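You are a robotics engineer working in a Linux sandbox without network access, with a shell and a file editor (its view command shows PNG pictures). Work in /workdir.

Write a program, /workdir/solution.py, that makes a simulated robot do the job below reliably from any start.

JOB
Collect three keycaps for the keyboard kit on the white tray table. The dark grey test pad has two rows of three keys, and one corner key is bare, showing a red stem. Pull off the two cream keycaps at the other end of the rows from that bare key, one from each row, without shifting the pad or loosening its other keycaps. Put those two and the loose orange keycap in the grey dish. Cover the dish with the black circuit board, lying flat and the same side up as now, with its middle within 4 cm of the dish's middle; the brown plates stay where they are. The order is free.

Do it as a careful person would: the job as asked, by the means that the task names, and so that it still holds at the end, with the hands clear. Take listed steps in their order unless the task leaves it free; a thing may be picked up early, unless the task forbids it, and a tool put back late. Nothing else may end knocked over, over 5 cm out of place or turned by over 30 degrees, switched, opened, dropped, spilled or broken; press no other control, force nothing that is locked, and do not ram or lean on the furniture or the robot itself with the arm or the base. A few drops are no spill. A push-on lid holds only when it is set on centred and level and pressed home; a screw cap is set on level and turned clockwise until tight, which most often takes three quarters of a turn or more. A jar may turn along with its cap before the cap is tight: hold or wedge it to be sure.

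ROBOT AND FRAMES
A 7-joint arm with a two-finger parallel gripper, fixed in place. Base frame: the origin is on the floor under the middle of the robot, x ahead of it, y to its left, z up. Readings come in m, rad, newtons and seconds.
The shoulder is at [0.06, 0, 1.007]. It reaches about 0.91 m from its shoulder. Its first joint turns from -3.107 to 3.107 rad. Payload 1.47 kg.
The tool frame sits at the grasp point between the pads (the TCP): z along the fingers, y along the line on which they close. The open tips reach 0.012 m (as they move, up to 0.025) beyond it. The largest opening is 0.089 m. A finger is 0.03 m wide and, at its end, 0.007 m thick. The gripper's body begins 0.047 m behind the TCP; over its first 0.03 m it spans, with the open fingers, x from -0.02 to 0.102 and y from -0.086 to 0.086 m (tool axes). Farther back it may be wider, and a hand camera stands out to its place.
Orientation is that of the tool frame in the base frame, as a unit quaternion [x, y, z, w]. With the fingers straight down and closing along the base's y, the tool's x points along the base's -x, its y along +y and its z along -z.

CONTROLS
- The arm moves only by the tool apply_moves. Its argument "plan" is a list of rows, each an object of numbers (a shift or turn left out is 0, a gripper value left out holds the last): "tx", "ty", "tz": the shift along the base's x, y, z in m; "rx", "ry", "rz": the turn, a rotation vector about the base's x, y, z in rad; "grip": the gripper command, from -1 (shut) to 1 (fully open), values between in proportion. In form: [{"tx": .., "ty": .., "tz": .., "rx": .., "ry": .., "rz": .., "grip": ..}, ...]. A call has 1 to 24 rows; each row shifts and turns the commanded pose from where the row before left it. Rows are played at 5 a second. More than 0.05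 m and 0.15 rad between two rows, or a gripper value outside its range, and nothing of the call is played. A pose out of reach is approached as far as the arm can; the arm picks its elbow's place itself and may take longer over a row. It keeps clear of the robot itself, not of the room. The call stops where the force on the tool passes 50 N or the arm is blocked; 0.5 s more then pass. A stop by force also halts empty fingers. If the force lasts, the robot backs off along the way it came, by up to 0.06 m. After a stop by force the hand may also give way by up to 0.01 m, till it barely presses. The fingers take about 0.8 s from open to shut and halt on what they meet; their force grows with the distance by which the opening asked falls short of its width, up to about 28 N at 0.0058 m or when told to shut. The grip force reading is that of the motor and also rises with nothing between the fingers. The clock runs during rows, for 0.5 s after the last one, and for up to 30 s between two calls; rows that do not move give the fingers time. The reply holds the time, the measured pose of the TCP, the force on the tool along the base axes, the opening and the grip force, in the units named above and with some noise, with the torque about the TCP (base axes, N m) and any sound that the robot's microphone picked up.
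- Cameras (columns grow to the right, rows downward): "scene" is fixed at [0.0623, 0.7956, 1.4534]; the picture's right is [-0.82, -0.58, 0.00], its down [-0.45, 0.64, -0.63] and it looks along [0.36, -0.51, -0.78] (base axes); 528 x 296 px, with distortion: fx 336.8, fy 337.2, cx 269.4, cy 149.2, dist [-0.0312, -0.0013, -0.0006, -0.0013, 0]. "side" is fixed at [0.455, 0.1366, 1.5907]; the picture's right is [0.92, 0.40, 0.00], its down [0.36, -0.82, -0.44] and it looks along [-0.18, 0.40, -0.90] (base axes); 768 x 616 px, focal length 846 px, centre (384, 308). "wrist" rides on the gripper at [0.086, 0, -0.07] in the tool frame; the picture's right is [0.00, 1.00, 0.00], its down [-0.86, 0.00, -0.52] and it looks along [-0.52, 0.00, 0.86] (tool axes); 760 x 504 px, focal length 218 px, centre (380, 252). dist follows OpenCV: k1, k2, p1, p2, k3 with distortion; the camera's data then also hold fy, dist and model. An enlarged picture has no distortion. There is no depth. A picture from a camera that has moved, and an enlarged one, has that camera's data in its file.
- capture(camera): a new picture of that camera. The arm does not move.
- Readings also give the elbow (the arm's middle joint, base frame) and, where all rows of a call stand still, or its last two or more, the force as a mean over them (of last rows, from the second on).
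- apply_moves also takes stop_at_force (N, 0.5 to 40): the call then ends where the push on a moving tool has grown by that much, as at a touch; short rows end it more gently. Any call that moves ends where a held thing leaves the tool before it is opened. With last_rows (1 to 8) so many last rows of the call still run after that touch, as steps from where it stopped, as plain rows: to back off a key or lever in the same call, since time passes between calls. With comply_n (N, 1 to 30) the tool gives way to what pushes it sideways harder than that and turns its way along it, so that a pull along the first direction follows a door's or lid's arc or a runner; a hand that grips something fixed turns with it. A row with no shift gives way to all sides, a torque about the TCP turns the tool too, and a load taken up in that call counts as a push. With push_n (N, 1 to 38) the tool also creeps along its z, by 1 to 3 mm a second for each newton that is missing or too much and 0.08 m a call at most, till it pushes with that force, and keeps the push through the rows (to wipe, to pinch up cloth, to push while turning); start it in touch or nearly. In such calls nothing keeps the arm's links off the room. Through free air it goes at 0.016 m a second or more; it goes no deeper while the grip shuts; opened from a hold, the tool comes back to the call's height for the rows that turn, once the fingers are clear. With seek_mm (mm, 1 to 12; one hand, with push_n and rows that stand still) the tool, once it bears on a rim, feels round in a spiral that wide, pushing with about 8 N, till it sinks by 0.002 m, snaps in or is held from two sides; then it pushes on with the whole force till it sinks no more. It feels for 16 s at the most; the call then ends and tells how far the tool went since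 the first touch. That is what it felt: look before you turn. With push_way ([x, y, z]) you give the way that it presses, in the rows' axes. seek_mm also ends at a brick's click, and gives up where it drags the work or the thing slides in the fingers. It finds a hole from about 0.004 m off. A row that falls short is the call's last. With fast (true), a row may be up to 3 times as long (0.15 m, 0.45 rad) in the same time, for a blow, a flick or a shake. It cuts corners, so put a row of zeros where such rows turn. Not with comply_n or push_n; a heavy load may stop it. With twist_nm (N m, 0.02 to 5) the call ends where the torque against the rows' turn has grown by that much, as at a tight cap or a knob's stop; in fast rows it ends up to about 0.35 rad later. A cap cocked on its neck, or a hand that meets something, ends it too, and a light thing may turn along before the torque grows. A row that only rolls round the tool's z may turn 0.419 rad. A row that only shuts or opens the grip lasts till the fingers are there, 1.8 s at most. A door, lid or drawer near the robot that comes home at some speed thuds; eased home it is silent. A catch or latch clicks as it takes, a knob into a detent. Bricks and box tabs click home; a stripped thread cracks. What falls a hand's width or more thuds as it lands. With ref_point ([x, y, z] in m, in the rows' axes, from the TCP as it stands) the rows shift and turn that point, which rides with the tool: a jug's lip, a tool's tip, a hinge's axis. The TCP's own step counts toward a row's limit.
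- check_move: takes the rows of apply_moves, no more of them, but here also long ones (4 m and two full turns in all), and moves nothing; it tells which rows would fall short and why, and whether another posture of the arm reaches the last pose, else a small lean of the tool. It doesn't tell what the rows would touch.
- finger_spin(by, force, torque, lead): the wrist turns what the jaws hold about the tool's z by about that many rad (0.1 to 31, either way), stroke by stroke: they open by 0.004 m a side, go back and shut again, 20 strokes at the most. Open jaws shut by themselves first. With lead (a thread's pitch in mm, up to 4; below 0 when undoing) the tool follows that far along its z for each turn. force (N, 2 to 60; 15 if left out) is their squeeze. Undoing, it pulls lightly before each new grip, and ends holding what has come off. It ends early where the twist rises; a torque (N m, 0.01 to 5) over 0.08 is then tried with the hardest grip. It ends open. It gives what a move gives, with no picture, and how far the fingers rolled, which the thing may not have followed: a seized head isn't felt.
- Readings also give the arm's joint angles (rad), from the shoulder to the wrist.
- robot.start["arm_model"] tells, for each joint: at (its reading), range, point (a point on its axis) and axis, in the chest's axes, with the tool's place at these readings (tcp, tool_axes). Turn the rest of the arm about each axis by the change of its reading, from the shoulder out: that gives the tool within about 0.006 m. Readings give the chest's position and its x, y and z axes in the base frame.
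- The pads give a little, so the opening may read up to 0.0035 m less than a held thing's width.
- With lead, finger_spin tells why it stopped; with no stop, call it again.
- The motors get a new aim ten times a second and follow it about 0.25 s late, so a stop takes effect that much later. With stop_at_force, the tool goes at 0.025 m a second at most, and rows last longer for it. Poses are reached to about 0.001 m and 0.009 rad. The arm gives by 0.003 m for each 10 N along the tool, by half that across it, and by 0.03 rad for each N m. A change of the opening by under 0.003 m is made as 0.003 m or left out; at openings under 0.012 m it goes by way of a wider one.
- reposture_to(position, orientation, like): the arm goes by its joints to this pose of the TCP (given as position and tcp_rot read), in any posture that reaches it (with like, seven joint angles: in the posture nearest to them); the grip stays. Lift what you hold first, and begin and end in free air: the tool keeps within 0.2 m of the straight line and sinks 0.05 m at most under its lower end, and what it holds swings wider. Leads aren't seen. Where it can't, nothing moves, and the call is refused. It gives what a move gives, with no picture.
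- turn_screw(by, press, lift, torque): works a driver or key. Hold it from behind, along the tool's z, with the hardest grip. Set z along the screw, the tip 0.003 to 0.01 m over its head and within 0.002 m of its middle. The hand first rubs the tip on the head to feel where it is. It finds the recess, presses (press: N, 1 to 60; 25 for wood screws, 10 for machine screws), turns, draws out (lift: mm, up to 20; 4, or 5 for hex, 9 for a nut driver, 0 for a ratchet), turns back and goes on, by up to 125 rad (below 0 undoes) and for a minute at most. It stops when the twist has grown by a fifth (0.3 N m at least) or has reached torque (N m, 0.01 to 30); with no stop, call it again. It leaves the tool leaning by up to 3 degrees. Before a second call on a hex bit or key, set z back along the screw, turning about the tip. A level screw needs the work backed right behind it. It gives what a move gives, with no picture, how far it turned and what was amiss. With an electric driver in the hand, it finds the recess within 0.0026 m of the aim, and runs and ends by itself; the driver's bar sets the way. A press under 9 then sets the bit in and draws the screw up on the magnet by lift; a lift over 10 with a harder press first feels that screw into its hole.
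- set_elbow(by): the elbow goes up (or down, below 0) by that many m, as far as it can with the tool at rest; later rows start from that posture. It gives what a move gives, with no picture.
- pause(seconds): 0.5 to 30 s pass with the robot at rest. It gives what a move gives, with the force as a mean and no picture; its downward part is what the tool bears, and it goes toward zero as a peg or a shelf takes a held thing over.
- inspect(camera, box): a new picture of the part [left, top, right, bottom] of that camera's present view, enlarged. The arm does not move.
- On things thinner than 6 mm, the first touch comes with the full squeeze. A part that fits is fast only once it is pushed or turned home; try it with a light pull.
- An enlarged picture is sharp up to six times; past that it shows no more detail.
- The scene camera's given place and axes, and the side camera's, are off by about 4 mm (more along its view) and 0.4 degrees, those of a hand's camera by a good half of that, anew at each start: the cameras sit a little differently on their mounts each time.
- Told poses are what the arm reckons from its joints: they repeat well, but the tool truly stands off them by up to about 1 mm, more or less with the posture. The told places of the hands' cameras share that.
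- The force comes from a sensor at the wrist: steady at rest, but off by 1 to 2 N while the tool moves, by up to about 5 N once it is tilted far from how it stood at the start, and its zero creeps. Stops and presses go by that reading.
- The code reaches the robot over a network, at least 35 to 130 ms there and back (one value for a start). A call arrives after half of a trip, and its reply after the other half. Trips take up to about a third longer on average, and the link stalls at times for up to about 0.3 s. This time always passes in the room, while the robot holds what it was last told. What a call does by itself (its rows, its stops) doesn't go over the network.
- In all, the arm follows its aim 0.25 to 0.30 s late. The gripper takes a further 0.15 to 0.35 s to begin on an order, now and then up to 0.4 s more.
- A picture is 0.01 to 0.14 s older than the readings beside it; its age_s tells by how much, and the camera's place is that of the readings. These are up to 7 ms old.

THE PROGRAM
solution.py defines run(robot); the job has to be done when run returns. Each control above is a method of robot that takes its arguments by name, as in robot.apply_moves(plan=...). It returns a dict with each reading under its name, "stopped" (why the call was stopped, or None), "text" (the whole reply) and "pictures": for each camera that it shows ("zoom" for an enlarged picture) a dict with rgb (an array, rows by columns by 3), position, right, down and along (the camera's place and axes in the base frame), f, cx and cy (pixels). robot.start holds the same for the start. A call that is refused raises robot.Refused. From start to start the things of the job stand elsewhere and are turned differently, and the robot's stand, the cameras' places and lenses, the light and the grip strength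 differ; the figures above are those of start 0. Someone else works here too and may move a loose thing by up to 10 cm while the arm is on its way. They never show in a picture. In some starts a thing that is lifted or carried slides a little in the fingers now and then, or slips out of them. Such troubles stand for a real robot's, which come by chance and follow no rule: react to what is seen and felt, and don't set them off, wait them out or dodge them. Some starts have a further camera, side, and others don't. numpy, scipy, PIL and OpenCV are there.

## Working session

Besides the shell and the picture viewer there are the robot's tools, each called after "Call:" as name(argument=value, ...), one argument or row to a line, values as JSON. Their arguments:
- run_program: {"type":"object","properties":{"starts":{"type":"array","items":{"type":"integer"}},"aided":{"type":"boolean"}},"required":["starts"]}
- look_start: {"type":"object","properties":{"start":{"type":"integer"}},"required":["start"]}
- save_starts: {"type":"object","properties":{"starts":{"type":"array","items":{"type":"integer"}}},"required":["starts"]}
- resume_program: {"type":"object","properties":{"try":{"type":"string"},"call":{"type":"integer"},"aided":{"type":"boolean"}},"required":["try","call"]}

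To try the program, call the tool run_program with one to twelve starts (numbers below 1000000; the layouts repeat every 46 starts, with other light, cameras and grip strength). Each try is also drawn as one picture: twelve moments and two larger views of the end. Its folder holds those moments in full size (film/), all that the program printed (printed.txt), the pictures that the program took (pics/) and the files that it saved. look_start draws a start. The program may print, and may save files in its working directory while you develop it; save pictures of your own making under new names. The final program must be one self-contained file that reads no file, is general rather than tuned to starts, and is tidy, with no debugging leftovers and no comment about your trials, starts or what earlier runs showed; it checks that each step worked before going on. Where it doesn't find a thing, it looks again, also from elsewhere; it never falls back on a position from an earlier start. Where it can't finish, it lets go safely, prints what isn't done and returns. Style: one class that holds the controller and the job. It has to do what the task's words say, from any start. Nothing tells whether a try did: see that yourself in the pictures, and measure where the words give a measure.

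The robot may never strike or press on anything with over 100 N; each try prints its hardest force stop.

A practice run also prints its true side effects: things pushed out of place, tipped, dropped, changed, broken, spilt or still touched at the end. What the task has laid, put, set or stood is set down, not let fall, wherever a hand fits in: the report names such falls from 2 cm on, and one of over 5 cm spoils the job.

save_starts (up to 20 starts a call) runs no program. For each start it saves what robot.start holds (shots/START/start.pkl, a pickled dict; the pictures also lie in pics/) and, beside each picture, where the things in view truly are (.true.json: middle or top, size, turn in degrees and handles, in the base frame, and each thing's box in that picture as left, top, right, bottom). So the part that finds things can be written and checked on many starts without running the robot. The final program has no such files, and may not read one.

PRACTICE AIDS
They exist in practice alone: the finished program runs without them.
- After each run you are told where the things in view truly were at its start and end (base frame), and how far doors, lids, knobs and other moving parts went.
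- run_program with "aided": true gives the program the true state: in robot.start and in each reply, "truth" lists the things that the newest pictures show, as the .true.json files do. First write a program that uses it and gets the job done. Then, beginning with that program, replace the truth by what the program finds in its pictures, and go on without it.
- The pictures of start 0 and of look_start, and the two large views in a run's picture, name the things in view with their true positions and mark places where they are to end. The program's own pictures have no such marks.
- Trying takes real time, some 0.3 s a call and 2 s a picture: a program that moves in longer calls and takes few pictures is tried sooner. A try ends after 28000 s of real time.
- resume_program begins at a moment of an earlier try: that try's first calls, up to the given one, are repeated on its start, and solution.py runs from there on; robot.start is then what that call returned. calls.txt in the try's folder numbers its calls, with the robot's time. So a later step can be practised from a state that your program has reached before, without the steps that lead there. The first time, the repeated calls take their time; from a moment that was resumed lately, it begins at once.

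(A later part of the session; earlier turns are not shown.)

Call:
resume_program(
  try="082_start223",
  call=3,
  aided=true,
)

```text
start 223: the program ran to its end; ended at 195 s after 160 calls; force stops 0; side effects: none; picture: runs/085_start223/film.png
truly, at the start (base frame, m): keycap four middle [0.501, 0.415, 0.765], turned 0.0 degrees; test dish top [0.405, 0.5, 0.744], turned -90.0 degrees; keycap one middle [0.501, 0.434, 0.765], turned 0.0 degrees; orange keycap middle [0.395, 0.387, 0.744], turned 173.0 degrees; black circuit board middle [0.287, 0.518, 0.747], turned -90.0 degrees; grey test dish middle [0.405, 0.5, 0.749], turned -90.0 degrees; six-key test pad middle [0.52, 0.45, 0.751], turned 0.0 degrees; kitchen scale middle [0.02, 0.38, 0.749], turned -90.0 degrees; kitchen scale tare button middle [-0.066, 0.325, 0.759], slid to -0.0 (shut 0.0, open 0.002); black probe middle [0.007, 0.576, 0.745], turned 0.0 degrees; red probe middle [0.007, 0.621, 0.745], turned -1.0 degrees; brown stepped plate middle [0.286, 0.516, 0.744], turned -90.0 degrees; brown stepped plate middle [0.286, 0.516, 0.741], turned -90.0 degrees; meter dial middle [0.018, 0.72, 0.777], turned to 0.0 degrees (shut 0.0, open 100.0); sponge middle [-0.2, 0.325, 0.756]; green multimeter middle [0.03, 0.72, 0.755], turned -90.0 degrees
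truly, at the end (base frame, m): keycap four middle [0.501, 0.415, 0.765], turned 0.0 degrees; test dish top [0.405, 0.5, 0.744], turned -90.0 degrees; keycap one middle [0.501, 0.434, 0.765], turned 0.0 degrees; orange keycap middle [0.395, 0.368, 0.744], turned 177.0 degrees; black circuit board middle [0.287, 0.518, 0.747], turned -90.0 degrees; grey test dish middle [0.405, 0.5, 0.749], turned -90.0 degrees; six-key test pad middle [0.52, 0.45, 0.751], turned 0.0 degrees; keycap five middle [0.52, 0.415, 0.765], turned 0.0 degrees; keycap two middle [0.52, 0.434, 0.765], turned 0.0 degrees; test key six middle [0.539, 0.415, 0.762], slid to -0.0 (shut 0.0, open 0.004); keycap three middle [0.539, 0.434, 0.765], turned 0.0 degrees; brown stepped plate middle [0.286, 0.516, 0.744], turned -90.0 degrees; brown stepped plate middle [0.286, 0.516, 0.741], turned -90.0 degrees; six-key test pad cord middle [0.53, 0.535, 0.766]; six-key test pad plug middle [0.52, 0.6, 0.761], turned 0.0 degrees; flat pin box middle [0.656, 0.418, 0.703], turned -110.0 degrees
truly, parts that move: kitchen scale tare button slides from 0 (shut) to 2 (open) mm: -0 at the start, -0 to -0 on the way, -0 at the end; meter dial turns from 0 (shut) to 100 (open) degrees: 0 at the start, 0 to 0 on the way, 0 at the end; test key six slides from 0 (shut) to 4 (open) mm: -0 at the start, -0 to -0 on the way, -0 at the end
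28 0.0 23.6/0 21.6/2 18.8/0 16.4/16 [-1. -1.  0.] 0
-28 0.01 23.6/0 21.2/1 17.2/0 15.6/18 [-3. -0. -0.] 0
31 0.01 24.0/0 15.6/2 17.6/0 15.6/17 [-2. -0. -0.] 0
-31 0.01 24.0/0 19.2/0 18.0/0 16.4/17 [-6.  0. -0.] 0
34 0.01 23.6/0 22.0/27 22.0/17 22.0/17 [-0.  1. -0.] 0
-34 0.01 24.0/0 21.2/0 20.4/18 20.4/18 [-0. -0. -0.] 0
37 0.008 24.4/0 23.2/18 23.2/18 23.2/22 [-1.  1. -0.] 0
-37 0.008 24.0/0 21.2/0 20.4/15 20.4/16 [ 1. -1. -0.] 0
40 0.008 23.6/0 22.8/18 22.8/18 22.8/22 [-0. -0. -0.] 0
-40 0.008 24.0/0 20.8/0 20.8/18 20.8/17 [-0. -0. -0.] 0
43 0.008 24.0/0 22.4/17 22.4/17 22.4/22 [-0. -0. -0.] 0
-43 0.008 23.6/0 21.2/1 21.2/15 21.2/15 [-1.  1. -0.] 0
30 0.012 24.4/0 16.4/3 17.6/0 16.0/16 [-4. -0. -0.] 0
-30 0.012 24.4/0 20.4/0 16.8/9 16.8/16 [-3. -0. -0.] 0

t=195 calls=158 level=0.7400
```

```bash
cd /workdir; ls; ls dev; wc -l dev/sol.py; sed -n 1090,1330p dev/sol.py
```

```text
__pycache__
dev
pics
runs
shots
solution.py
start0
base.py
build.sh
capx.py
collect.py
common.py
dat.py
draws.py
drop.py
e1.py
e13.py
e14.py
e2.py
e3.py
e4.py
e_board.py
e_z.py
ed.py
exp1.py
exph.py
fix.pkl
g0.py
hook.py
lg.sh
lift.py
m.png
m2.png
m3.png
mkset.py
mont.py
o.png
off.py
off2.py
p1.py
p2.py
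p3.py
p4.py
p5.py
p6.py
p7.py
p8.py
p9.py
pulls.sh
r1.py
set.pkl
shift.py
side0.png
side1.png
side2.png
sol.py
sol_v1.py
sol_v10.py
sol_v11.py
sol_v12.py
sol_v13.py
sol_v14.py
sol_v2.py
sol_v3.py
sol_v4.py
sol_v5.py
sol_v6.py
sol_v7.py
sol_v8.py
sol_v9.py
t1.py
t10.py
t11.py
t2.py
t3.py
t4.py
t5.py
t6.py
t7.py
t8.py
t9.py
t_dish.py
vis.py
x1.py
x10.py
x2.py
x3.py
x4.py
x5.py
x6.py
x7.py
x8.py
x9.py
y1.py
z1.py
1623 dev/sol.py
            edges, ink = self.cap_clues(view, places)
            for turn, body in enumerate(centres[:, None] + corners):
                start, end, top = self.cap_sketch(body, view["position"], middle[2])
                points = start + (end - start) * np.linspace(0.15, 0.85, 7)[:, None]
                along = edges.take(cells[:, None, None] + cell(points - origin), mode="clip").mean(1)
                fits = -(along * np.exp(-2j * np.angle(end - start))).real
                scores[turn] += 1 - np.sqrt(np.average((1 - fits) ** 2, 1, np.abs(end - start)))
                if top is not None:
                    scores[turn] += np.minimum(1.1 * ink.take(cells + cell(top - origin), mode="clip"), 0.27) - 0.05
        # A cap that lies flat is likelier than one that leans or stands on its side.
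        scores = scores / len(views) - 0.03 * (np.abs(CAP_TURNS[:, 2, 2:]) < 0.99)
        # The board's tabs and the bare switches have edges much like a cap's.
        scores -= 0.08 * ((self.box_distance(near + shifts, self.plates, PLATES_HALF) < 0)
                          | (self.box_distance(near + shifts, self.pad, KEYS_HALF) < 0))
        return [(score, centres[turn] + shift, CAP_TURNS[turn])
                for score, turn, shift in zip(scores.max(0), scores.argmax(0), shifts)]

    def match_on_floors(self, views, middle, half, stride, wanted=None):
        """The matches in a small square, each at the height of what lies under its place."""
        places = self.grid(middle, half, stride).reshape(-1, 3)
        floors = self.floor_at(places)
        steps = np.round((floors - self.level) / 0.004)
        for step in np.unique(steps[wanted(places)] if wanted else steps):
            near = self.lifted(middle, floors[steps == step].mean())
            yield from compress(self.match_caps(views, near, half, stride), steps == step)

    def spot_caps(self, view, middle, half, wanted):
        """The caps that a view shows in a square at wanted places, best first."""
        matches = [match for tile in self.grid(middle, half - 0.015, 0.03).reshape(-1, 3)
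                   for match in self.match_on_floors([view], tile, 0.015, 0.0015, wanted)]
        caps = []
        for match in sorted(matches, key=lambda match: -match[0]):
            if match[0] > 0.6 and all(
                    np.linalg.norm((match[1] - cap[1])[:2]) > (0.014 if match[0] > 0.7 else 0.021) for cap in caps):
                caps.append(match)
        return [cap for cap in caps if wanted(cap[1]) and not self.shows_stem(view, cap[1])]

    def lies_astray(self, places):
        """Which places are on the tray but neither in the dish, nor on a capped key, nor on a bare stem."""
        return ((self.box_distance(places, self.tray, TRAY_HALF) < -0.004)
                & (self.box_distance(places, self.dish, DISH_HALF) > -0.004)
                & (self.key_distance(places, [*OTHER_KEYS, *self.capped]) > 0.009)
                & (self.key_distance(places, self.bare) > 0.0035))

    def key_distance(self, places, keys):
        return np.min([np.linalg.norm((places - self.pad_point(key))[..., :2], axis=-1) for key in keys], 0)

    def measure_cap(self, views, near, half):
        """The score, the centre and the axes of the cap near a place in close views."""
        for reach, stride in ((half, 0.0015), (0.0015, 0.0005)):
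            score, near, axes = max(self.match_on_floors(views, near, reach, stride), key=lambda match: match[0])
        return score, near, axes

    def locate_cap(self, near):
        """Look at a place from several sides until it is clear. Returns the cap's centre and axes, or None."""
        # One view does not tell a cap's height, so it is enough only on even ground.
        views, even = [], np.ptp(self.floor_at(self.grid(near, 0.015, 0.003))) < 0.002
        for view in islice(self.views_around(near, 0.07, 0.05, 0.06), 3):
            views.append(view)
            score, centre, axes = self.measure_cap(views, near, 0.012)
            if (even and score > 0.85) or (len(views) > 1 and not 0.35 < score < 0.7):
                break
        self.fit_tray(view)
        if score < 0.55 or not self.lies_astray(centre) or self.shows_stem(view, centre):
            return None
        return centre, axes

    def plan_grasp(self, cap, failed):
        """The grasp nearest to square and centred that leaves room for the fingers."""
        centre, turn = cap
        best = (np.inf,)
        for yaw in np.radians(np.arange(0, 360, 5)):
            axes = self.yawed(yaw)
            opening = np.ptp(CAP_CORNERS @ turn.T @ axes[:, 1]) + 0.008
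            effort = 0.3 * self.wrist_turn(centre, yaw)[1] + 12 * np.arccos(min(np.abs(axes[:, 1] @ turn).max(), 1))
            for offset in np.arange(-0.01, 0.0101, 0.002):
                place = centre + offset * axes[:, 0]
                prints = place + self.finger_prints(opening) @ axes.T
                room = self.clearance(prints, centre[2] - 0.003, dish=False).min()
                beside_dish = self.box_distance(place + self.finger_prints(opening + 2 * FINGER_FLARE) @ axes.T,
                                                self.dish, DISH_HALF).min()
                cost = (effort + 400 * abs(offset) + 5000 * max(0.003 - room, 0)
                        + 100 * max(0.01 - min(room, beside_dish), 0) + 8 * (beside_dish < 0.003)
                        + 5000 * max(self.overreach(place + 0.02 * UP), 0))
                cost += sum(20 for spot, heading in failed if np.linalg.norm((spot - place)[:2]) < 0.005
                            and abs(self.wrap(heading - yaw, np.pi)) < 0.3)
                if cost < best[0]:
                    best = (cost, place, axes, opening)
        return best[1:]

    @staticmethod
    def tries_at(place, failed):
        return sum(np.linalg.norm((spot - place)[:2]) < 0.015 for spot, _ in failed)

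    def pick_cap(self, near, failed):
        """Pick up the loose cap near a place. Returns whether it hangs in the fingers."""
        if self.box_distance(near, self.pad_case(), PAD_HALF) < 0.02 and self.find_pad() is None:
            return False
        cap = self.locate_cap(near)
        if cap is None:
            failed += [(near, np.nan)] * 2
            return False
        place, axes, opening = self.plan_grasp(cap, failed)
        if (place[2] < self.level + DISH_HEIGHT + 0.002
                and self.make_room(place + self.finger_prints(opening + 2 * FINGER_FLARE) @ axes.T, 0.003)):
            return False
        arrived = self.travel(self.lifted(place, self.carry_height() + 0.03), self.tool(axes))
        score, centre, _ = self.measure_cap([self.look(cap[0], 0.045)], cap[0], 0.006)
        failed.append((place, self.yaw_of(axes)))
        if not arrived or (score < 0.5 and self.tries_at(place, failed) < 2):
            return False
        if score > 0.62:
            place = place + axes[:, 1] * ((centre - cap[0]) @ axes[:, 1])
        self.set_opening(opening)
        if not self.move(place + (0.018 + self.tip_reach(opening)) * UP, self.tool(axes), 0.01, 0.0007, guarded=True):
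            return False
        if self.key_distance(place + self.finger_prints(opening) @ axes.T, self.bare).min() < 0.006:
            # A finger is over a bare stem and has to stop short of pressing it.
            if self.feel(-UP, self.tips[2] - self.pad_height(place, STEM_DEPTH - 0.001), 0.001):
                return False
        elif self.touch_down(place - CAP_HEIGHT / 2 * UP) > 0.008:
            return False
        else:
            self.play([self.row(0.0025 * UP)])
        # A skew cap is squeezed outward as it turns; short steps keep it from striking a wall beside it.
        for stage in np.arange(opening - 0.009, 0.0125, -0.0032):
            self.set_opening(stage)
        self.set_opening(np.clip(opening - 0.018, 0.003, 0.009))
        if not self.holding:
            self.set_opening(opening)
            return False
        self.move(self.lifted(self.position, self.carry_height() + self.tip_reach(self.opening)), step=0.008)
        return self.holding

    def plan_release(self, opening):
        """A free place in the dish and the tool's axes for letting go there."""
        middle, frame = self.dish
        caps = [cap[0] for cap in self.caps_in_dish()]
        footprint = np.vstack([self.finger_prints(opening), self.finger_prints(0)])
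        best = (np.inf,)
        for quarter in range(4):
            axes = frame @ self.yawed(quarter * np.pi / 2)
            effort = self.wrist_turn(middle, self.yaw_of(axes))[1]
            for spot in self.grid(np.zeros(3), 0.036, 0.003).reshape(-1, 3):
                place = middle + frame @ spot
                room = self.clearance(place + footprint @ axes.T, self.level + DISH_FLOOR, caps).min()
                cost = (effort + 2000 * max(0.009 - room, 0) + 5000 * max(self.overreach(place + 0.03 * UP), 0)
                        - (0 if caps else 60 * np.linalg.norm(spot)))
                if cost < best[0] and self.box_distance(place, self.dish, DISH_HALF) < -0.015:
                    best = (cost, place, axes)
        return best[1:]

    def carry(self, place, axes):
        """Take a held cap to above a place, low unless the pad's cord and plug are in the way."""
        height = self.carry_height()
        if self.pad:
            lead = self.pad[0] + self.pad[1] @ LEAD_MIDDLE, self.pad[1]
            if self.box_distance(np.linspace(self.position, place, 30), lead, LEAD_HALF).min() < 0.015:
                height = max(height, self.level + LEAD_HEIGHT + 0.006)
        height += self.tip_reach(self.opening)
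        self.move(self.lifted(self.position, height), step=0.01)
        return self.holding and self.move(self.lifted(place, height), self.tool(axes), step=0.025)

    def put_in_dish(self):
        """Carry the held cap to the dish and set it down. Returns whether it was still held there."""
        release = self.opening + 0.007
        for _ in range(5):
            arrived = self.carry(*self.plan_release(release))
            if not self.holding:
                return False
            drift = self.track_dish(self.views_of_dish())
            if drift is None:
                self.move(self.position, self.tool(self.yawed(self.heading + np.pi)))
                drift = self.track_dish([self.look()])
            if arrived and drift is not None and drift < 0.006:
                break
        self.touch_down(self.lifted(self.position, self.level + DISH_FLOOR), doubt=0.008)
        if not self.holding:
            return False
        self.set_opening(release)
        self.move(self.position + 0.03 * UP, step=0.01)
        return True

    def tip_cap_over(self, cap, attempt):
        """Push over a cap that stands or leans in the dish, where it would prop up the board."""
        centre, turn = cap
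        others = [other[0] for other in self.caps_in_dish() if np.linalg.norm(other[0] - centre) > 0.001]
        floor, lean = self.level + DISH_FLOOR, np.arctan2(turn[1, 2], turn[0, 2]) - np.pi / 2

        def cost(angle):
            room = self.clearance(centre + 0.012 * self.yawed(lean + angle)[:, 1], floor, others)
            return 500 * max(0.008 - room, 0) + 3 * abs(np.sin(angle)) - (-1) ** attempt * np.cos(angle)

        axes = self.yawed(lean + min(np.radians(np.arange(0, 360, 30)), key=cost))
        prints = centre + self.finger_prints(0) @ axes.T
        sweep = np.vstack([prints - distance * axes[:, 1] for distance in (0.017, 0.002)])
        height = 0.0115 if self.clearance(sweep, floor).min() > 0.001 else DISH_HEIGHT - DISH_FLOOR + 0.001
        start = self.lifted(centre - 0.017 * axes[:, 1], floor + height + self.tip_reach(0))
        if (self.travel(start + 0.012 * UP, self.tool(self.easiest(start, axes)), 0)
                and self.move(start, step=0.002, tolerance=0.0007, guarded=True)):
            self.feel(axes[:, 1], 0.015, 0.002)
        self.move(self.position + 0.03 * UP, step=0.01)

    # ----------------------------------------------------------------- the board

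    def measure_board(self):
        """Measure the board's whole pose from two sides. Returns the last view, or None if unsure."""
        middle, yaw = self.board[0], self.yaw_of(self.board[1])
        axes = self.easiest(middle, self.yawed(yaw))
        views = []
        for side in sorted((1, -1), key=lambda side: side * axes[:, 1] @ (middle - self.position)):
            place = middle + 0.02 * axes[:, 0] + side * 0.04 * axes[:, 1] + 0.12 * UP
            self.travel(self.within_reach(place), self.tool(axes))
            views.append(self.look(middle, 0.135))
        whole, views = views[1], [self.beside_dish(view) for view in views]
        fits = []
        for view in views:
            score, pose = self.spot_board(view, middle, 0.04, 0.002, self.level + np.array([0.006, 0.013, 0.02]),
                                          yaw + np.radians(np.arange(-30, 31, 2)))
            for _ in range(3):
                agreement, pose = self.fit_board(views, pose, may_tilt=True)
            brownness = (np.median(self.orangeness(self.sample(whole, self.grid(pose[0], 0.02, 0.002))[0]))
                         - np.median(self.orangeness(whole["rgb"].astype(np.float32))))
            fits.append((agreement * (score > 0.5 and brownness < 0.25), pose))
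        agreement, pose = max(fits, key=lambda fit: fit[0])
        if agreement < 0.6:
            return None
        self.board = pose
        return whole

    def find_board(self):
        """Measure the board where it was, or else wherever it shows. Returns a view of it, or None."""
        view = self.measure_board()
        for wide in () if view else self.surveys():
            score, pose = self.spot_board(self.beside_dish(wide), self.tray[0], 0.2, 0.003,
                                          self.level + np.array([0.005, 0.018]))
            if score > 0.55:
                self.board = pose
            view = self.measure_board()
            if view:
                break
```

```bash
cd /workdir; sed -n 1,420p dev/sol.py
```

```text
"""Collect three keycaps in the grey dish and cover the dish with the circuit board."""
import re
from itertools import chain, compress, islice

import cv2
import numpy as np
from scipy.ndimage import gaussian_filter, gaussian_filter1d
from scipy.optimize import least_squares
from scipy.spatial.transform import Rotation

UP = np.array([0.0, 0.0, 1.0])
FINGERS_DOWN = Rotation.from_quat([0, 1, 0, 0])
FULL_OPENING = 0.0888
FINGER_WIDTH, FINGER_THICKNESS = 0.030, 0.007
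FINGER_FLARE = 0.005  # how much thicker a finger is at the height of the dish's rim

# Shapes in metres, each in its own frame. Heights count from the tray's floor.
TRAY_HALF, TRAY_RIM_WIDTH, TRAY_RIM_HEIGHT = np.array([0.190, 0.245]), 0.012, 0.015
DISH_HALF, DISH_WALL, DISH_HEIGHT, DISH_FLOOR = np.array([0.056, 0.046]), 0.007, 0.018, 0.004
BOARD_WIDTH, BOARD_THICKNESS, BOARD_HEIGHT = 0.076, 0.0016, 0.0076
BOARD_OUTLINE = np.array([
    (93.3, -38), (93.3, -20.3), (89, -20.3), (89, -0.5), (79.8, -0.5), (79.8, 18.3), (51, 18.3),
    (51, 38), (-66, 38), (-66, 18.8), (-51.7, 11.5), (-51.7, -0.3), (-79.5, -0.3),
    (-79.5, -19.5), (-93.3, -19.5), (-93.3, -38)]) / 1000
# Places where the board can be pinched: how far along it, and how wide it is there.
BOARD_GRIPS = ([(along, BOARD_WIDTH) for along in np.arange(-0.045, 0.036, 0.004)]
               + [(0.069, 0.0563), (0.073, 0.0563), (0.077, 0.0563)]
               + [(-0.07, 0.0377), (-0.076, 0.0377), (-0.097, 0.0185)])
PLATES_HALF, PLATES_HEIGHT = np.array([0.095, 0.043]), 0.006
PLATES_OUTLINE = np.array([(92.5, -41.5), (92.5, 22.3), (49.5, 22.3), (49.5, 42), (-68.5, 42),
                           (-68.5, 1.8), (-95.5, 1.8), (-95.5, -41.5)]) / 1000
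CAP_WIDTH, CAP_TOP_WIDTH, CAP_HEIGHT = 0.018, 0.014, 0.009
CAP_CORNERS = np.array([(x * width, y * width, z) for width, z in (
    (CAP_WIDTH, -CAP_HEIGHT), (CAP_TOP_WIDTH, CAP_HEIGHT)) for x, y in ((1, 1), (-1, 1), (-1, -1), (1, -1))]) / 2
CAP_FACES = np.array([(3, 2, 1, 0), (4, 5, 6, 7), (0, 1, 5, 4), (1, 2, 6, 5), (2, 3, 7, 6), (3, 0, 4, 7)])
CAP_TURNS = Rotation.from_euler("zxz", [(0, tilt, yaw) for tilt in (0, 180) for yaw in range(0, 90, 5)] + [
    (roll, tilt, yaw) for roll in (0, 22, 45, 68) for tilt in (25, 50, 75, 102, 125, 150)
    for yaw in range(0, 360, 12)], degrees=True).as_matrix()

# The pad's frame lies amid the key tops, with x along the rows towards the bare key.
KEY_PITCH, KEY_HEIGHT, PAD_HEIGHT = 0.01905, 0.0135, 0.0165
SWITCH_WIDTH, SWITCH_HEIGHT, STEM_DEPTH = 0.0156, 0.0055, 0.006
PAD_HALF, PAD_MIDDLE = np.array([0.05, 0.05]), np.array([0.0, 0.0255, 0.0])
END_KEYS = np.array([(-1, -0.5), (-1, 0.5)]) * KEY_PITCH
OTHER_KEYS = np.array([(0, -0.5), (0, 0.5), (1, 0.5)]) * KEY_PITCH
BARE_KEY, KEYS_HALF = np.array([1, -0.5]) * KEY_PITCH, np.array([1.5, 1]) * KEY_PITCH
LOOSE_RISE, LEAN = 0.002, np.radians(28)
LEAD_MIDDLE, LEAD_HALF, LEAD_HEIGHT = np.array([0.005, 0.14, 0.0]), np.array([0.03, 0.06]), 0.052


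class KeycapJob:
    """The controller, the vision and the steps of the job."""

    def __init__(self, robot):
        self.robot = robot
        self.reading = robot.start
        wrist = self.as_view(robot.start["pictures"]["wrist"])
        self.mount = (self.rotation.inv().apply(wrist["position"] - self.position),
                      self.rotation.inv().as_matrix() @ self.view_axes(wrist))
        self.lens = {key: wrist[key] for key in ("f", "cx", "cy")}
        self.picture_size = wrist["rgb"].shape[1::-1]
        self.camera_fix = np.zeros(6)
        self.level = None
        self.tray = self.plates = self.board = self.dish = self.dish_home = self.pad = None
        self.grasp = self.free_force = self.stem_area = None
        self.capped, self.bare, self.pad_is_whole, self.loose_caps = list(END_KEYS), [BARE_KEY], True, 0
        self.asked, self.dish_turn = FULL_OPENING, 0.0
        self.in_dish, self.losses = [], []

    # ------------------------------------------------------------------ geometry

    @staticmethod
    def wrap(angle, period=2 * np.pi):
        return (angle + period / 2) % period - period / 2

    @staticmethod
    def yawed(angle):
        cos, sin = np.cos(angle), np.sin(angle)
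        return np.array([[cos, -sin, 0], [sin, cos, 0], [0, 0, 1]])

    @staticmethod
    def yaw_of(axes):
        return np.arctan2(axes[1, 0], axes[0, 0])

    @staticmethod
    def tilt_of(axes):
        return np.arccos(np.clip(axes[2, 2], -1, 1))

    @staticmethod
    def lifted(points, height=0.0):
        """Plane points with a third coordinate."""
        points = np.asarray(points, float)[..., :2]
        return np.concatenate([points, np.full(points.shape[:-1] + (1,), height)], -1)

    @staticmethod
    def rounded_box(half, radius):
        corners = []
        for quarter, sign in enumerate([(1, 1), (-1, 1), (-1, -1), (1, -1)]):
            angle = (quarter + np.linspace(0, 1, 4)) * np.pi / 2
            corners.append((half - radius) * sign + radius * np.c_[np.cos(angle), np.sin(angle)])
        return np.vstack(corners)

    @staticmethod
    def along_outline(outline, spacing):
        """Evenly spread points of an anticlockwise polygon and their outward normals."""
        points, normals = [], []
        for start, end in zip(outline, np.roll(outline, -1, 0)):
            side, length = end - start, np.linalg.norm(end - start)
            count = max(1, round(length / spacing))
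            points.append(start + (np.arange(count)[:, None] + 0.5) / count * side)
            normals.append(np.tile([side[1] / length, -side[0] / length], (count, 1)))
        return np.vstack(points), np.vstack(normals)

    @staticmethod
    def box_distance(points, pose, half):
        """Distance from a rectangle as seen from above, negative inside it."""
        beyond = np.abs((points[..., :2] - pose[0][:2]) @ pose[1][:2, :2]) - half
        return np.linalg.norm(np.maximum(beyond, 0), axis=-1) + np.minimum(beyond.max(-1), 0)

    @staticmethod
    def grid(middle, half, spacing, axes=np.eye(3)):
        steps = np.arange(-round(half / spacing), round(half / spacing) + 1) * spacing
        return middle + steps[None, :, None] * axes[:, 0] + steps[:, None, None] * axes[:, 1]

    @staticmethod
    def tip_reach(opening):
        """How far the fingertips stand beyond the TCP; they swing on links."""
        return np.sqrt(0.055 ** 2 - (opening / 2 - 0.009) ** 2) - 0.030039

    # -------------------------------------------------------------------- motion

    @property
    def position(self):
        return np.array(self.reading["position"])

    @property
    def rotation(self):
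        return Rotation.from_quat(self.reading["tcp_rot"])

    @property
    def opening(self):
        return self.reading["gripper_width"]

    @property
    def heading(self):
        return self.yaw_of((self.rotation * FINGERS_DOWN.inv()).as_matrix())

    @property
    def tips(self):
        return self.position + self.rotation.apply(UP) * self.tip_reach(self.opening)

    @property
    def holding(self):
        return self.opening > self.asked + 0.0008 and self.reading["gripper_force"] > 1.5

    @staticmethod
    def tool(axes):
        """Fingers down on a frame and closing along its y; the camera is on its -x side."""
        return Rotation.from_matrix(axes) * FINGERS_DOWN

    @staticmethod
    def row(shift=(0, 0, 0), turn=(0, 0, 0)):
        return dict(zip(("tx", "ty", "tz", "rx", "ry", "rz"), map(float, (*shift, *turn))))

    def take(self, reading):
        """Keep a reply, and count the caps that are heard to spring off or back on."""
        self.reading = reading
        for sound in re.findall("pop|snap", str(reading.get("heard"))):
            self.loose_caps += 1 if sound == "pop" else -1

    def play(self, rows, **options):
        """Play any number of rows. Returns why they were stopped, or None."""
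        for first in range(0, len(rows), 24):
            self.take(self.robot.apply_moves(plan=rows[first:first + 24], **options))
            if self.reading["stopped"]:
                break
        stop = self.reading["stopped"]
        if self.opening > self.asked + 0.003 and not self.holding:
            # The fingers are still spread, so one reading without grip force does not prove a loss.
            self.take(self.robot.pause(seconds=0.5))
        return stop

    def set_opening(self, opening):
        command = float(np.clip(2 * opening / FULL_OPENING - 1, -1, 1))
        self.asked = opening
        self.play([{"grip": command}, self.row()])

    def force(self):
        """The mean force on the resting tool."""
        self.take(self.robot.pause(seconds=0.5))
        return np.array(self.reading["mean force"])

    def overreach(self, position, pointing=-UP, margin=0.008):
        """How far a place lies beyond what the arm reaches with its fingers pointing so."""
        to_shoulder = self.shoulder() - position + 0.247 * pointing
        along = to_shoulder @ pointing
        return np.hypot(along, np.linalg.norm(to_shoulder - along * pointing) - 0.076) - 0.6488 + margin

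    def shoulder(self):
        return np.array(self.robot.start["chest position"]) + [0.06, 0, 0]

    def within_reach(self, position):
        outward = self.lifted(position - self.shoulder())
        return position - outward / np.linalg.norm(outward) * max(self.overreach(position, margin=0.02), 0)

    def wrist_turn(self, position, heading):
        """The turn to a heading that keeps the last joint in its range, and what it costs."""
        before, after = (np.arctan2(*(place - self.shoulder())[1::-1])
                         for place in (self.position, position))
        joint = self.reading["joint angles"][6] + self.wrap(after - before)
        turns = self.wrap(heading - self.heading) + 2 * np.pi * np.arange(-1, 2)
        costs = np.abs(turns) + 60 * np.maximum(np.abs(joint - turns) - 2.85, 0)
        return turns[np.argmin(costs)], costs.min()

    def easiest(self, position, axes, count=2):
        """Of a frame's equivalent turns about its z, the one the wrist takes most easily."""
        choices = [axes @ self.yawed(2 * np.pi * k / count) for k in range(count)]
        return min(choices, key=lambda choice: self.wrist_turn(position, self.yaw_of(choice))[1])

    def move(self, position, rotation=None, step=0.04, tolerance=0.003, guarded=False):
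        """Go straight to a pose. Returns whether it was reached with no touch and nothing lost."""
        rotation = self.rotation if rotation is None else rotation
        heading = self.yaw_of((rotation * FINGERS_DOWN.inv()).as_matrix())
        held, free = self.holding, np.array(self.reading["ft_force"])
        for attempt in range(4):
            shift, change = position - self.position, rotation * self.rotation.inv()
            slack = tolerance if attempt < 2 else max(tolerance, 0.0015)
            if np.linalg.norm(shift) < slack and change.magnitude() < max(4 * slack, 0.01):
                return True
            turn = (self.wrist_turn(position, heading)[0] if change.magnitude() > 0.05
                    else self.wrap(heading - self.heading))
            lean = (Rotation.from_rotvec(-turn * UP) * change).as_rotvec()
            count = int(max(np.linalg.norm(shift) / step,
                            (abs(turn) + np.linalg.norm(lean)) / 0.14)) + 1
            path = [Rotation.from_rotvec(turn * part * UP) * Rotation.from_rotvec(lean * part)
                    for part in np.linspace(0, 1, count + 1)]
            stop = self.play([self.row(shift / count, (after * before.inv()).as_rotvec())
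                              for before, after in zip(path, path[1:])] + [self.row()],
                             **({"stop_at_force": 4.0} if guarded else {}))
            if self.met_something(stop) or (held and not self.holding):
                return False
            if (free - self.reading["ft_force"]) @ shift > 5 * np.linalg.norm(shift):
                return False
        return (np.linalg.norm(position - self.position) < 0.004
                and (rotation * self.rotation.inv()).magnitude() < 0.04)

    @staticmethod
    def met_something(stop):
        return bool(stop) and "left the tool" not in stop

    def pivot(self, point, turn, shift, count):
        """Turn the tool about a point and shift it, in several rows."""
        arm, step, rows = point - self.position, Rotation.from_rotvec(turn / count), []
        for _ in range(count):
            rows.append(self.row(arm - step.apply(arm) + shift / count, turn / count))
            arm = step.apply(arm)
        self.play(rows)

    def travel(self, position, rotation, opening=0.06):
        """Go to a pose with an empty hand: up first, then set the fingers, and over everything."""
        height = max(self.level + 0.085, position[2])
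        if self.position[2] < self.level + 0.08:
            self.move(self.within_reach(self.lifted(self.position, self.level + 0.085)))
        if opening != self.asked:
            self.set_opening(opening)
        arrived = self.move(self.within_reach(self.lifted(position, height)), rotation)
        return self.move(position, rotation) if position[2] < height else arrived

    def feel(self, direction, distance, step, force=3.0):
        """Advance until something is touched. Returns whether it was."""
        goal = self.position @ direction + distance
        for attempt in range(4):
            left = goal - self.position @ direction
            if left < step:
                break
            count = int(np.ceil(left / step))
            stop = self.play([self.row(direction * left / count)] * count, stop_at_force=force)
            if self.met_something(stop):
                return True
            if not stop:
                break
        return False

    def touch_down(self, surface, normal=UP, doubt=0.004):
        """Lower the tips onto a surface. Returns how far above it they met something."""
        if not self.feel(-normal, (self.tips - surface) @ normal - doubt, 0.002):
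            self.feel(-normal, 2 * doubt + 0.001, 0.0006)
        return (self.tips - surface) @ normal

    def feel_height(self, spot, axes, doubt=0.006):
        """Touch a surface with shut fingers. Returns how much higher it lies than thought."""
        normal, error = axes[:, 2], 0.0
        if self.travel(spot + (0.03 + self.tip_reach(0)) * normal, self.tool(self.easiest(spot, axes)), 0):
            error = self.touch_down(spot, normal, doubt) + 0.0002
            self.move(self.position + 0.03 * normal)
        return error if abs(error) < doubt else 0.0

    # ------------------------------------------------------------------ pictures

    @staticmethod
    def as_view(picture):
        view = {key: np.array(value) if isinstance(value, (list, tuple)) else value
                for key, value in picture.items()}
        view["clear"] = np.ones(view["rgb"].shape[:2], np.uint8)
        return view

    @staticmethod
    def view_axes(view):
        return np.array([view["right"], view["down"], view["along"]]).T

    def corrected(self, view, fix):
        """A view with its camera shifted and turned, in the camera's own axes."""
        axes = self.view_axes(view)
        right, down, along = (axes @ Rotation.from_rotvec(fix[3:]).as_matrix()).T
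        return dict(view, position=view["position"] + axes @ fix[:3],
                    right=right, down=down, along=along)

    def project(self, view, points):
        local = (points - view["position"]) @ self.view_axes(view)
        x, y = np.moveaxis(local[..., :2] / np.maximum(local[..., 2:], 0.005), -1, 0)
        if view.get("dist") is not None:
            k1, k2, p1, p2, k3 = view["dist"]
            square = np.minimum(x * x + y * y, 2.0)
            gain = 1 + k1 * square + k2 * square ** 2 + k3 * square ** 3
            x, y = (x * gain + 2 * p1 * x * y + p2 * (square + 2 * x * x),
                    y * gain + 2 * p2 * x * y + p1 * (square + 2 * y * y))
        return np.stack([view["f"] * x + view["cx"], view.get("fy", view["f"]) * y + view["cy"]], -1)

    def onto_plane(self, view, pixels, pose):
        """Where the rays through pixels of an undistorted view meet a frame's xy plane."""
        rays = self.lifted((pixels - [view["cx"], view["cy"]]) / view["f"], 1.0)
        rays, eye = rays @ self.view_axes(view).T @ pose[1], (view["position"] - pose[0]) @ pose[1]
        return eye[..., :2] - rays[..., :2] * eye[..., 2:] / rays[..., 2:]

    def sample(self, view, points):
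        """The colours at a table of points, and which of the points the view shows."""
        image = view["rgb"].astype(np.float32)
        pixels = (self.project(view, points) - 0.5).astype(np.float32)
        stride = np.median(np.linalg.norm(np.diff(pixels, axis=1), axis=-1))
        if stride > 1.3:
            image = cv2.GaussianBlur(image, (0, 0), 0.4 * min(stride, 4))
        return (cv2.remap(image, pixels, None, cv2.INTER_LINEAR, borderMode=cv2.BORDER_REPLICATE),
                cv2.remap(view["clear"], pixels, None, cv2.INTER_NEAREST) > 0)

    def hide(self, view, points):
        """Mark the part of a view behind a convex body as not seen."""
        pixels = np.clip(self.project(view, points), -20000, 20000).astype(np.int32)
        cv2.fillConvexPoly(view["clear"], cv2.convexHull(pixels), 0)

    def look(self, point=None, radius=None):
        """A wrist picture, enlarged around a point if one is given, with the hand masked."""
        picture = None
        if point is not None:
            right, down, along = (self.rotation.as_matrix() @ self.mount[1]).T
            camera = dict(self.lens, right=right, down=down, along=along,
                          position=self.position + self.rotation.apply(self.mount[0]))
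            box = self.zoom_box(camera, point, radius, self.picture_size)
            if box:
                picture = self.robot.inspect(camera="wrist", box=box)["pictures"]["zoom"]
        picture = picture or self.robot.capture(camera="wrist")["pictures"]["wrist"]
        view = self.corrected(self.as_view(picture), self.camera_fix)
        inner, tip = self.opening / 2 - 0.004, self.tip_reach(self.opening) + 0.004
        for side in (1, -1):
            finger = [(x, side * y, z) for x in (-0.019, 0.019) for y, z in (
                (inner, tip), (inner + 0.016, tip), (inner, -0.047), (inner + 0.045, -0.03))]
            self.hide(view, self.position + self.rotation.apply(finger))
        body = [(x, y, z) for x, z in ((0.038, -0.047), (-0.02, -0.08)) for y in (-0.3, 0.3)]
        self.hide(view, self.position + self.rotation.apply(body))
        return view

    def zoom_box(self, camera, point, radius, size):
        pixels = self.project(camera, point + self.lifted(self.rounded_box(np.full(2, radius), radius)))
        low, high = np.clip(pixels.min(0), 0, size), np.clip(pixels.max(0), 0, size)
        return [int(value) for value in (*low, *high)] if (high - low).min() > 30 else None

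    def fixed_views(self, point, radius):
        """Enlarged pictures of a place from whichever fixed cameras the room has."""
        for name, picture in self.robot.start["pictures"].items():
            if name != "wrist":
                camera = self.as_view(picture)
                box = self.zoom_box(camera, point, radius, camera["rgb"].shape[1::-1])
                if box:
                    yield self.as_view(self.robot.inspect(camera=name, box=box)["pictures"]["zoom"])

    def view_of_pad(self, height, radius):
        axes = self.easiest(*self.pad)
        self.travel(self.within_reach(self.pad[0] + 0.035 * axes[:, 0] + height * UP), self.tool(axes))
        return self.look(self.pad[0], radius)

    def views_around(self, point, height, radius, ahead):
        """Pictures of a place from above and from each of four sides, the easiest first."""
        def stand(axes):
            return point + ahead * axes[:, 0] + height * UP

        for axes in sorted((self.yawed(self.heading + quarter * np.pi / 2) for quarter in range(4)), key=lambda axes: (
                self.wrist_turn(point, self.yaw_of(axes))[1] + 60 * max(self.overreach(stand(axes), margin=0.02), 0))):
            self.travel(self.within_reach(stand(axes)), self.tool(axes))
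            yield self.look(point, radius)

    def surveys(self):
        """Wide pictures of the tray, each from another place."""
        middle, axes = self.tray
        near = np.sign((self.shoulder() - middle) @ axes[:, 1]) * axes[:, 1]
        axes = self.easiest(middle, axes)
        for across, nearer, height, turn in ((0.02, 0.12, 0.24, 0), (0.12, 0.08, 0.2, 0),
                                             (-0.02, 0.1, 0.24, np.pi), (0, -0.05, 0.18, np.pi / 2)):
            place = self.lifted(middle + across * axes[:, 0] + nearer * near, self.level + height)
            self.travel(self.within_reach(place), self.tool(axes @ self.yawed(turn)))
            view = self.look()
            if self.spot_tray(view, middle, 0.04):
                self.fit_tray(view)
            yield view

    # ------------------------------------------------------------------ outlines

    def match_outline(self, view, outline, middle, half, spacing, yaws, channel, sign, least_seen=0.75):
        """Search a level square for an outline. Returns its score and pose.

        The sign is 1 for a shape darker than its ground, -1 for a lighter one, and 0 for a thin
        rim that may look either way.
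```

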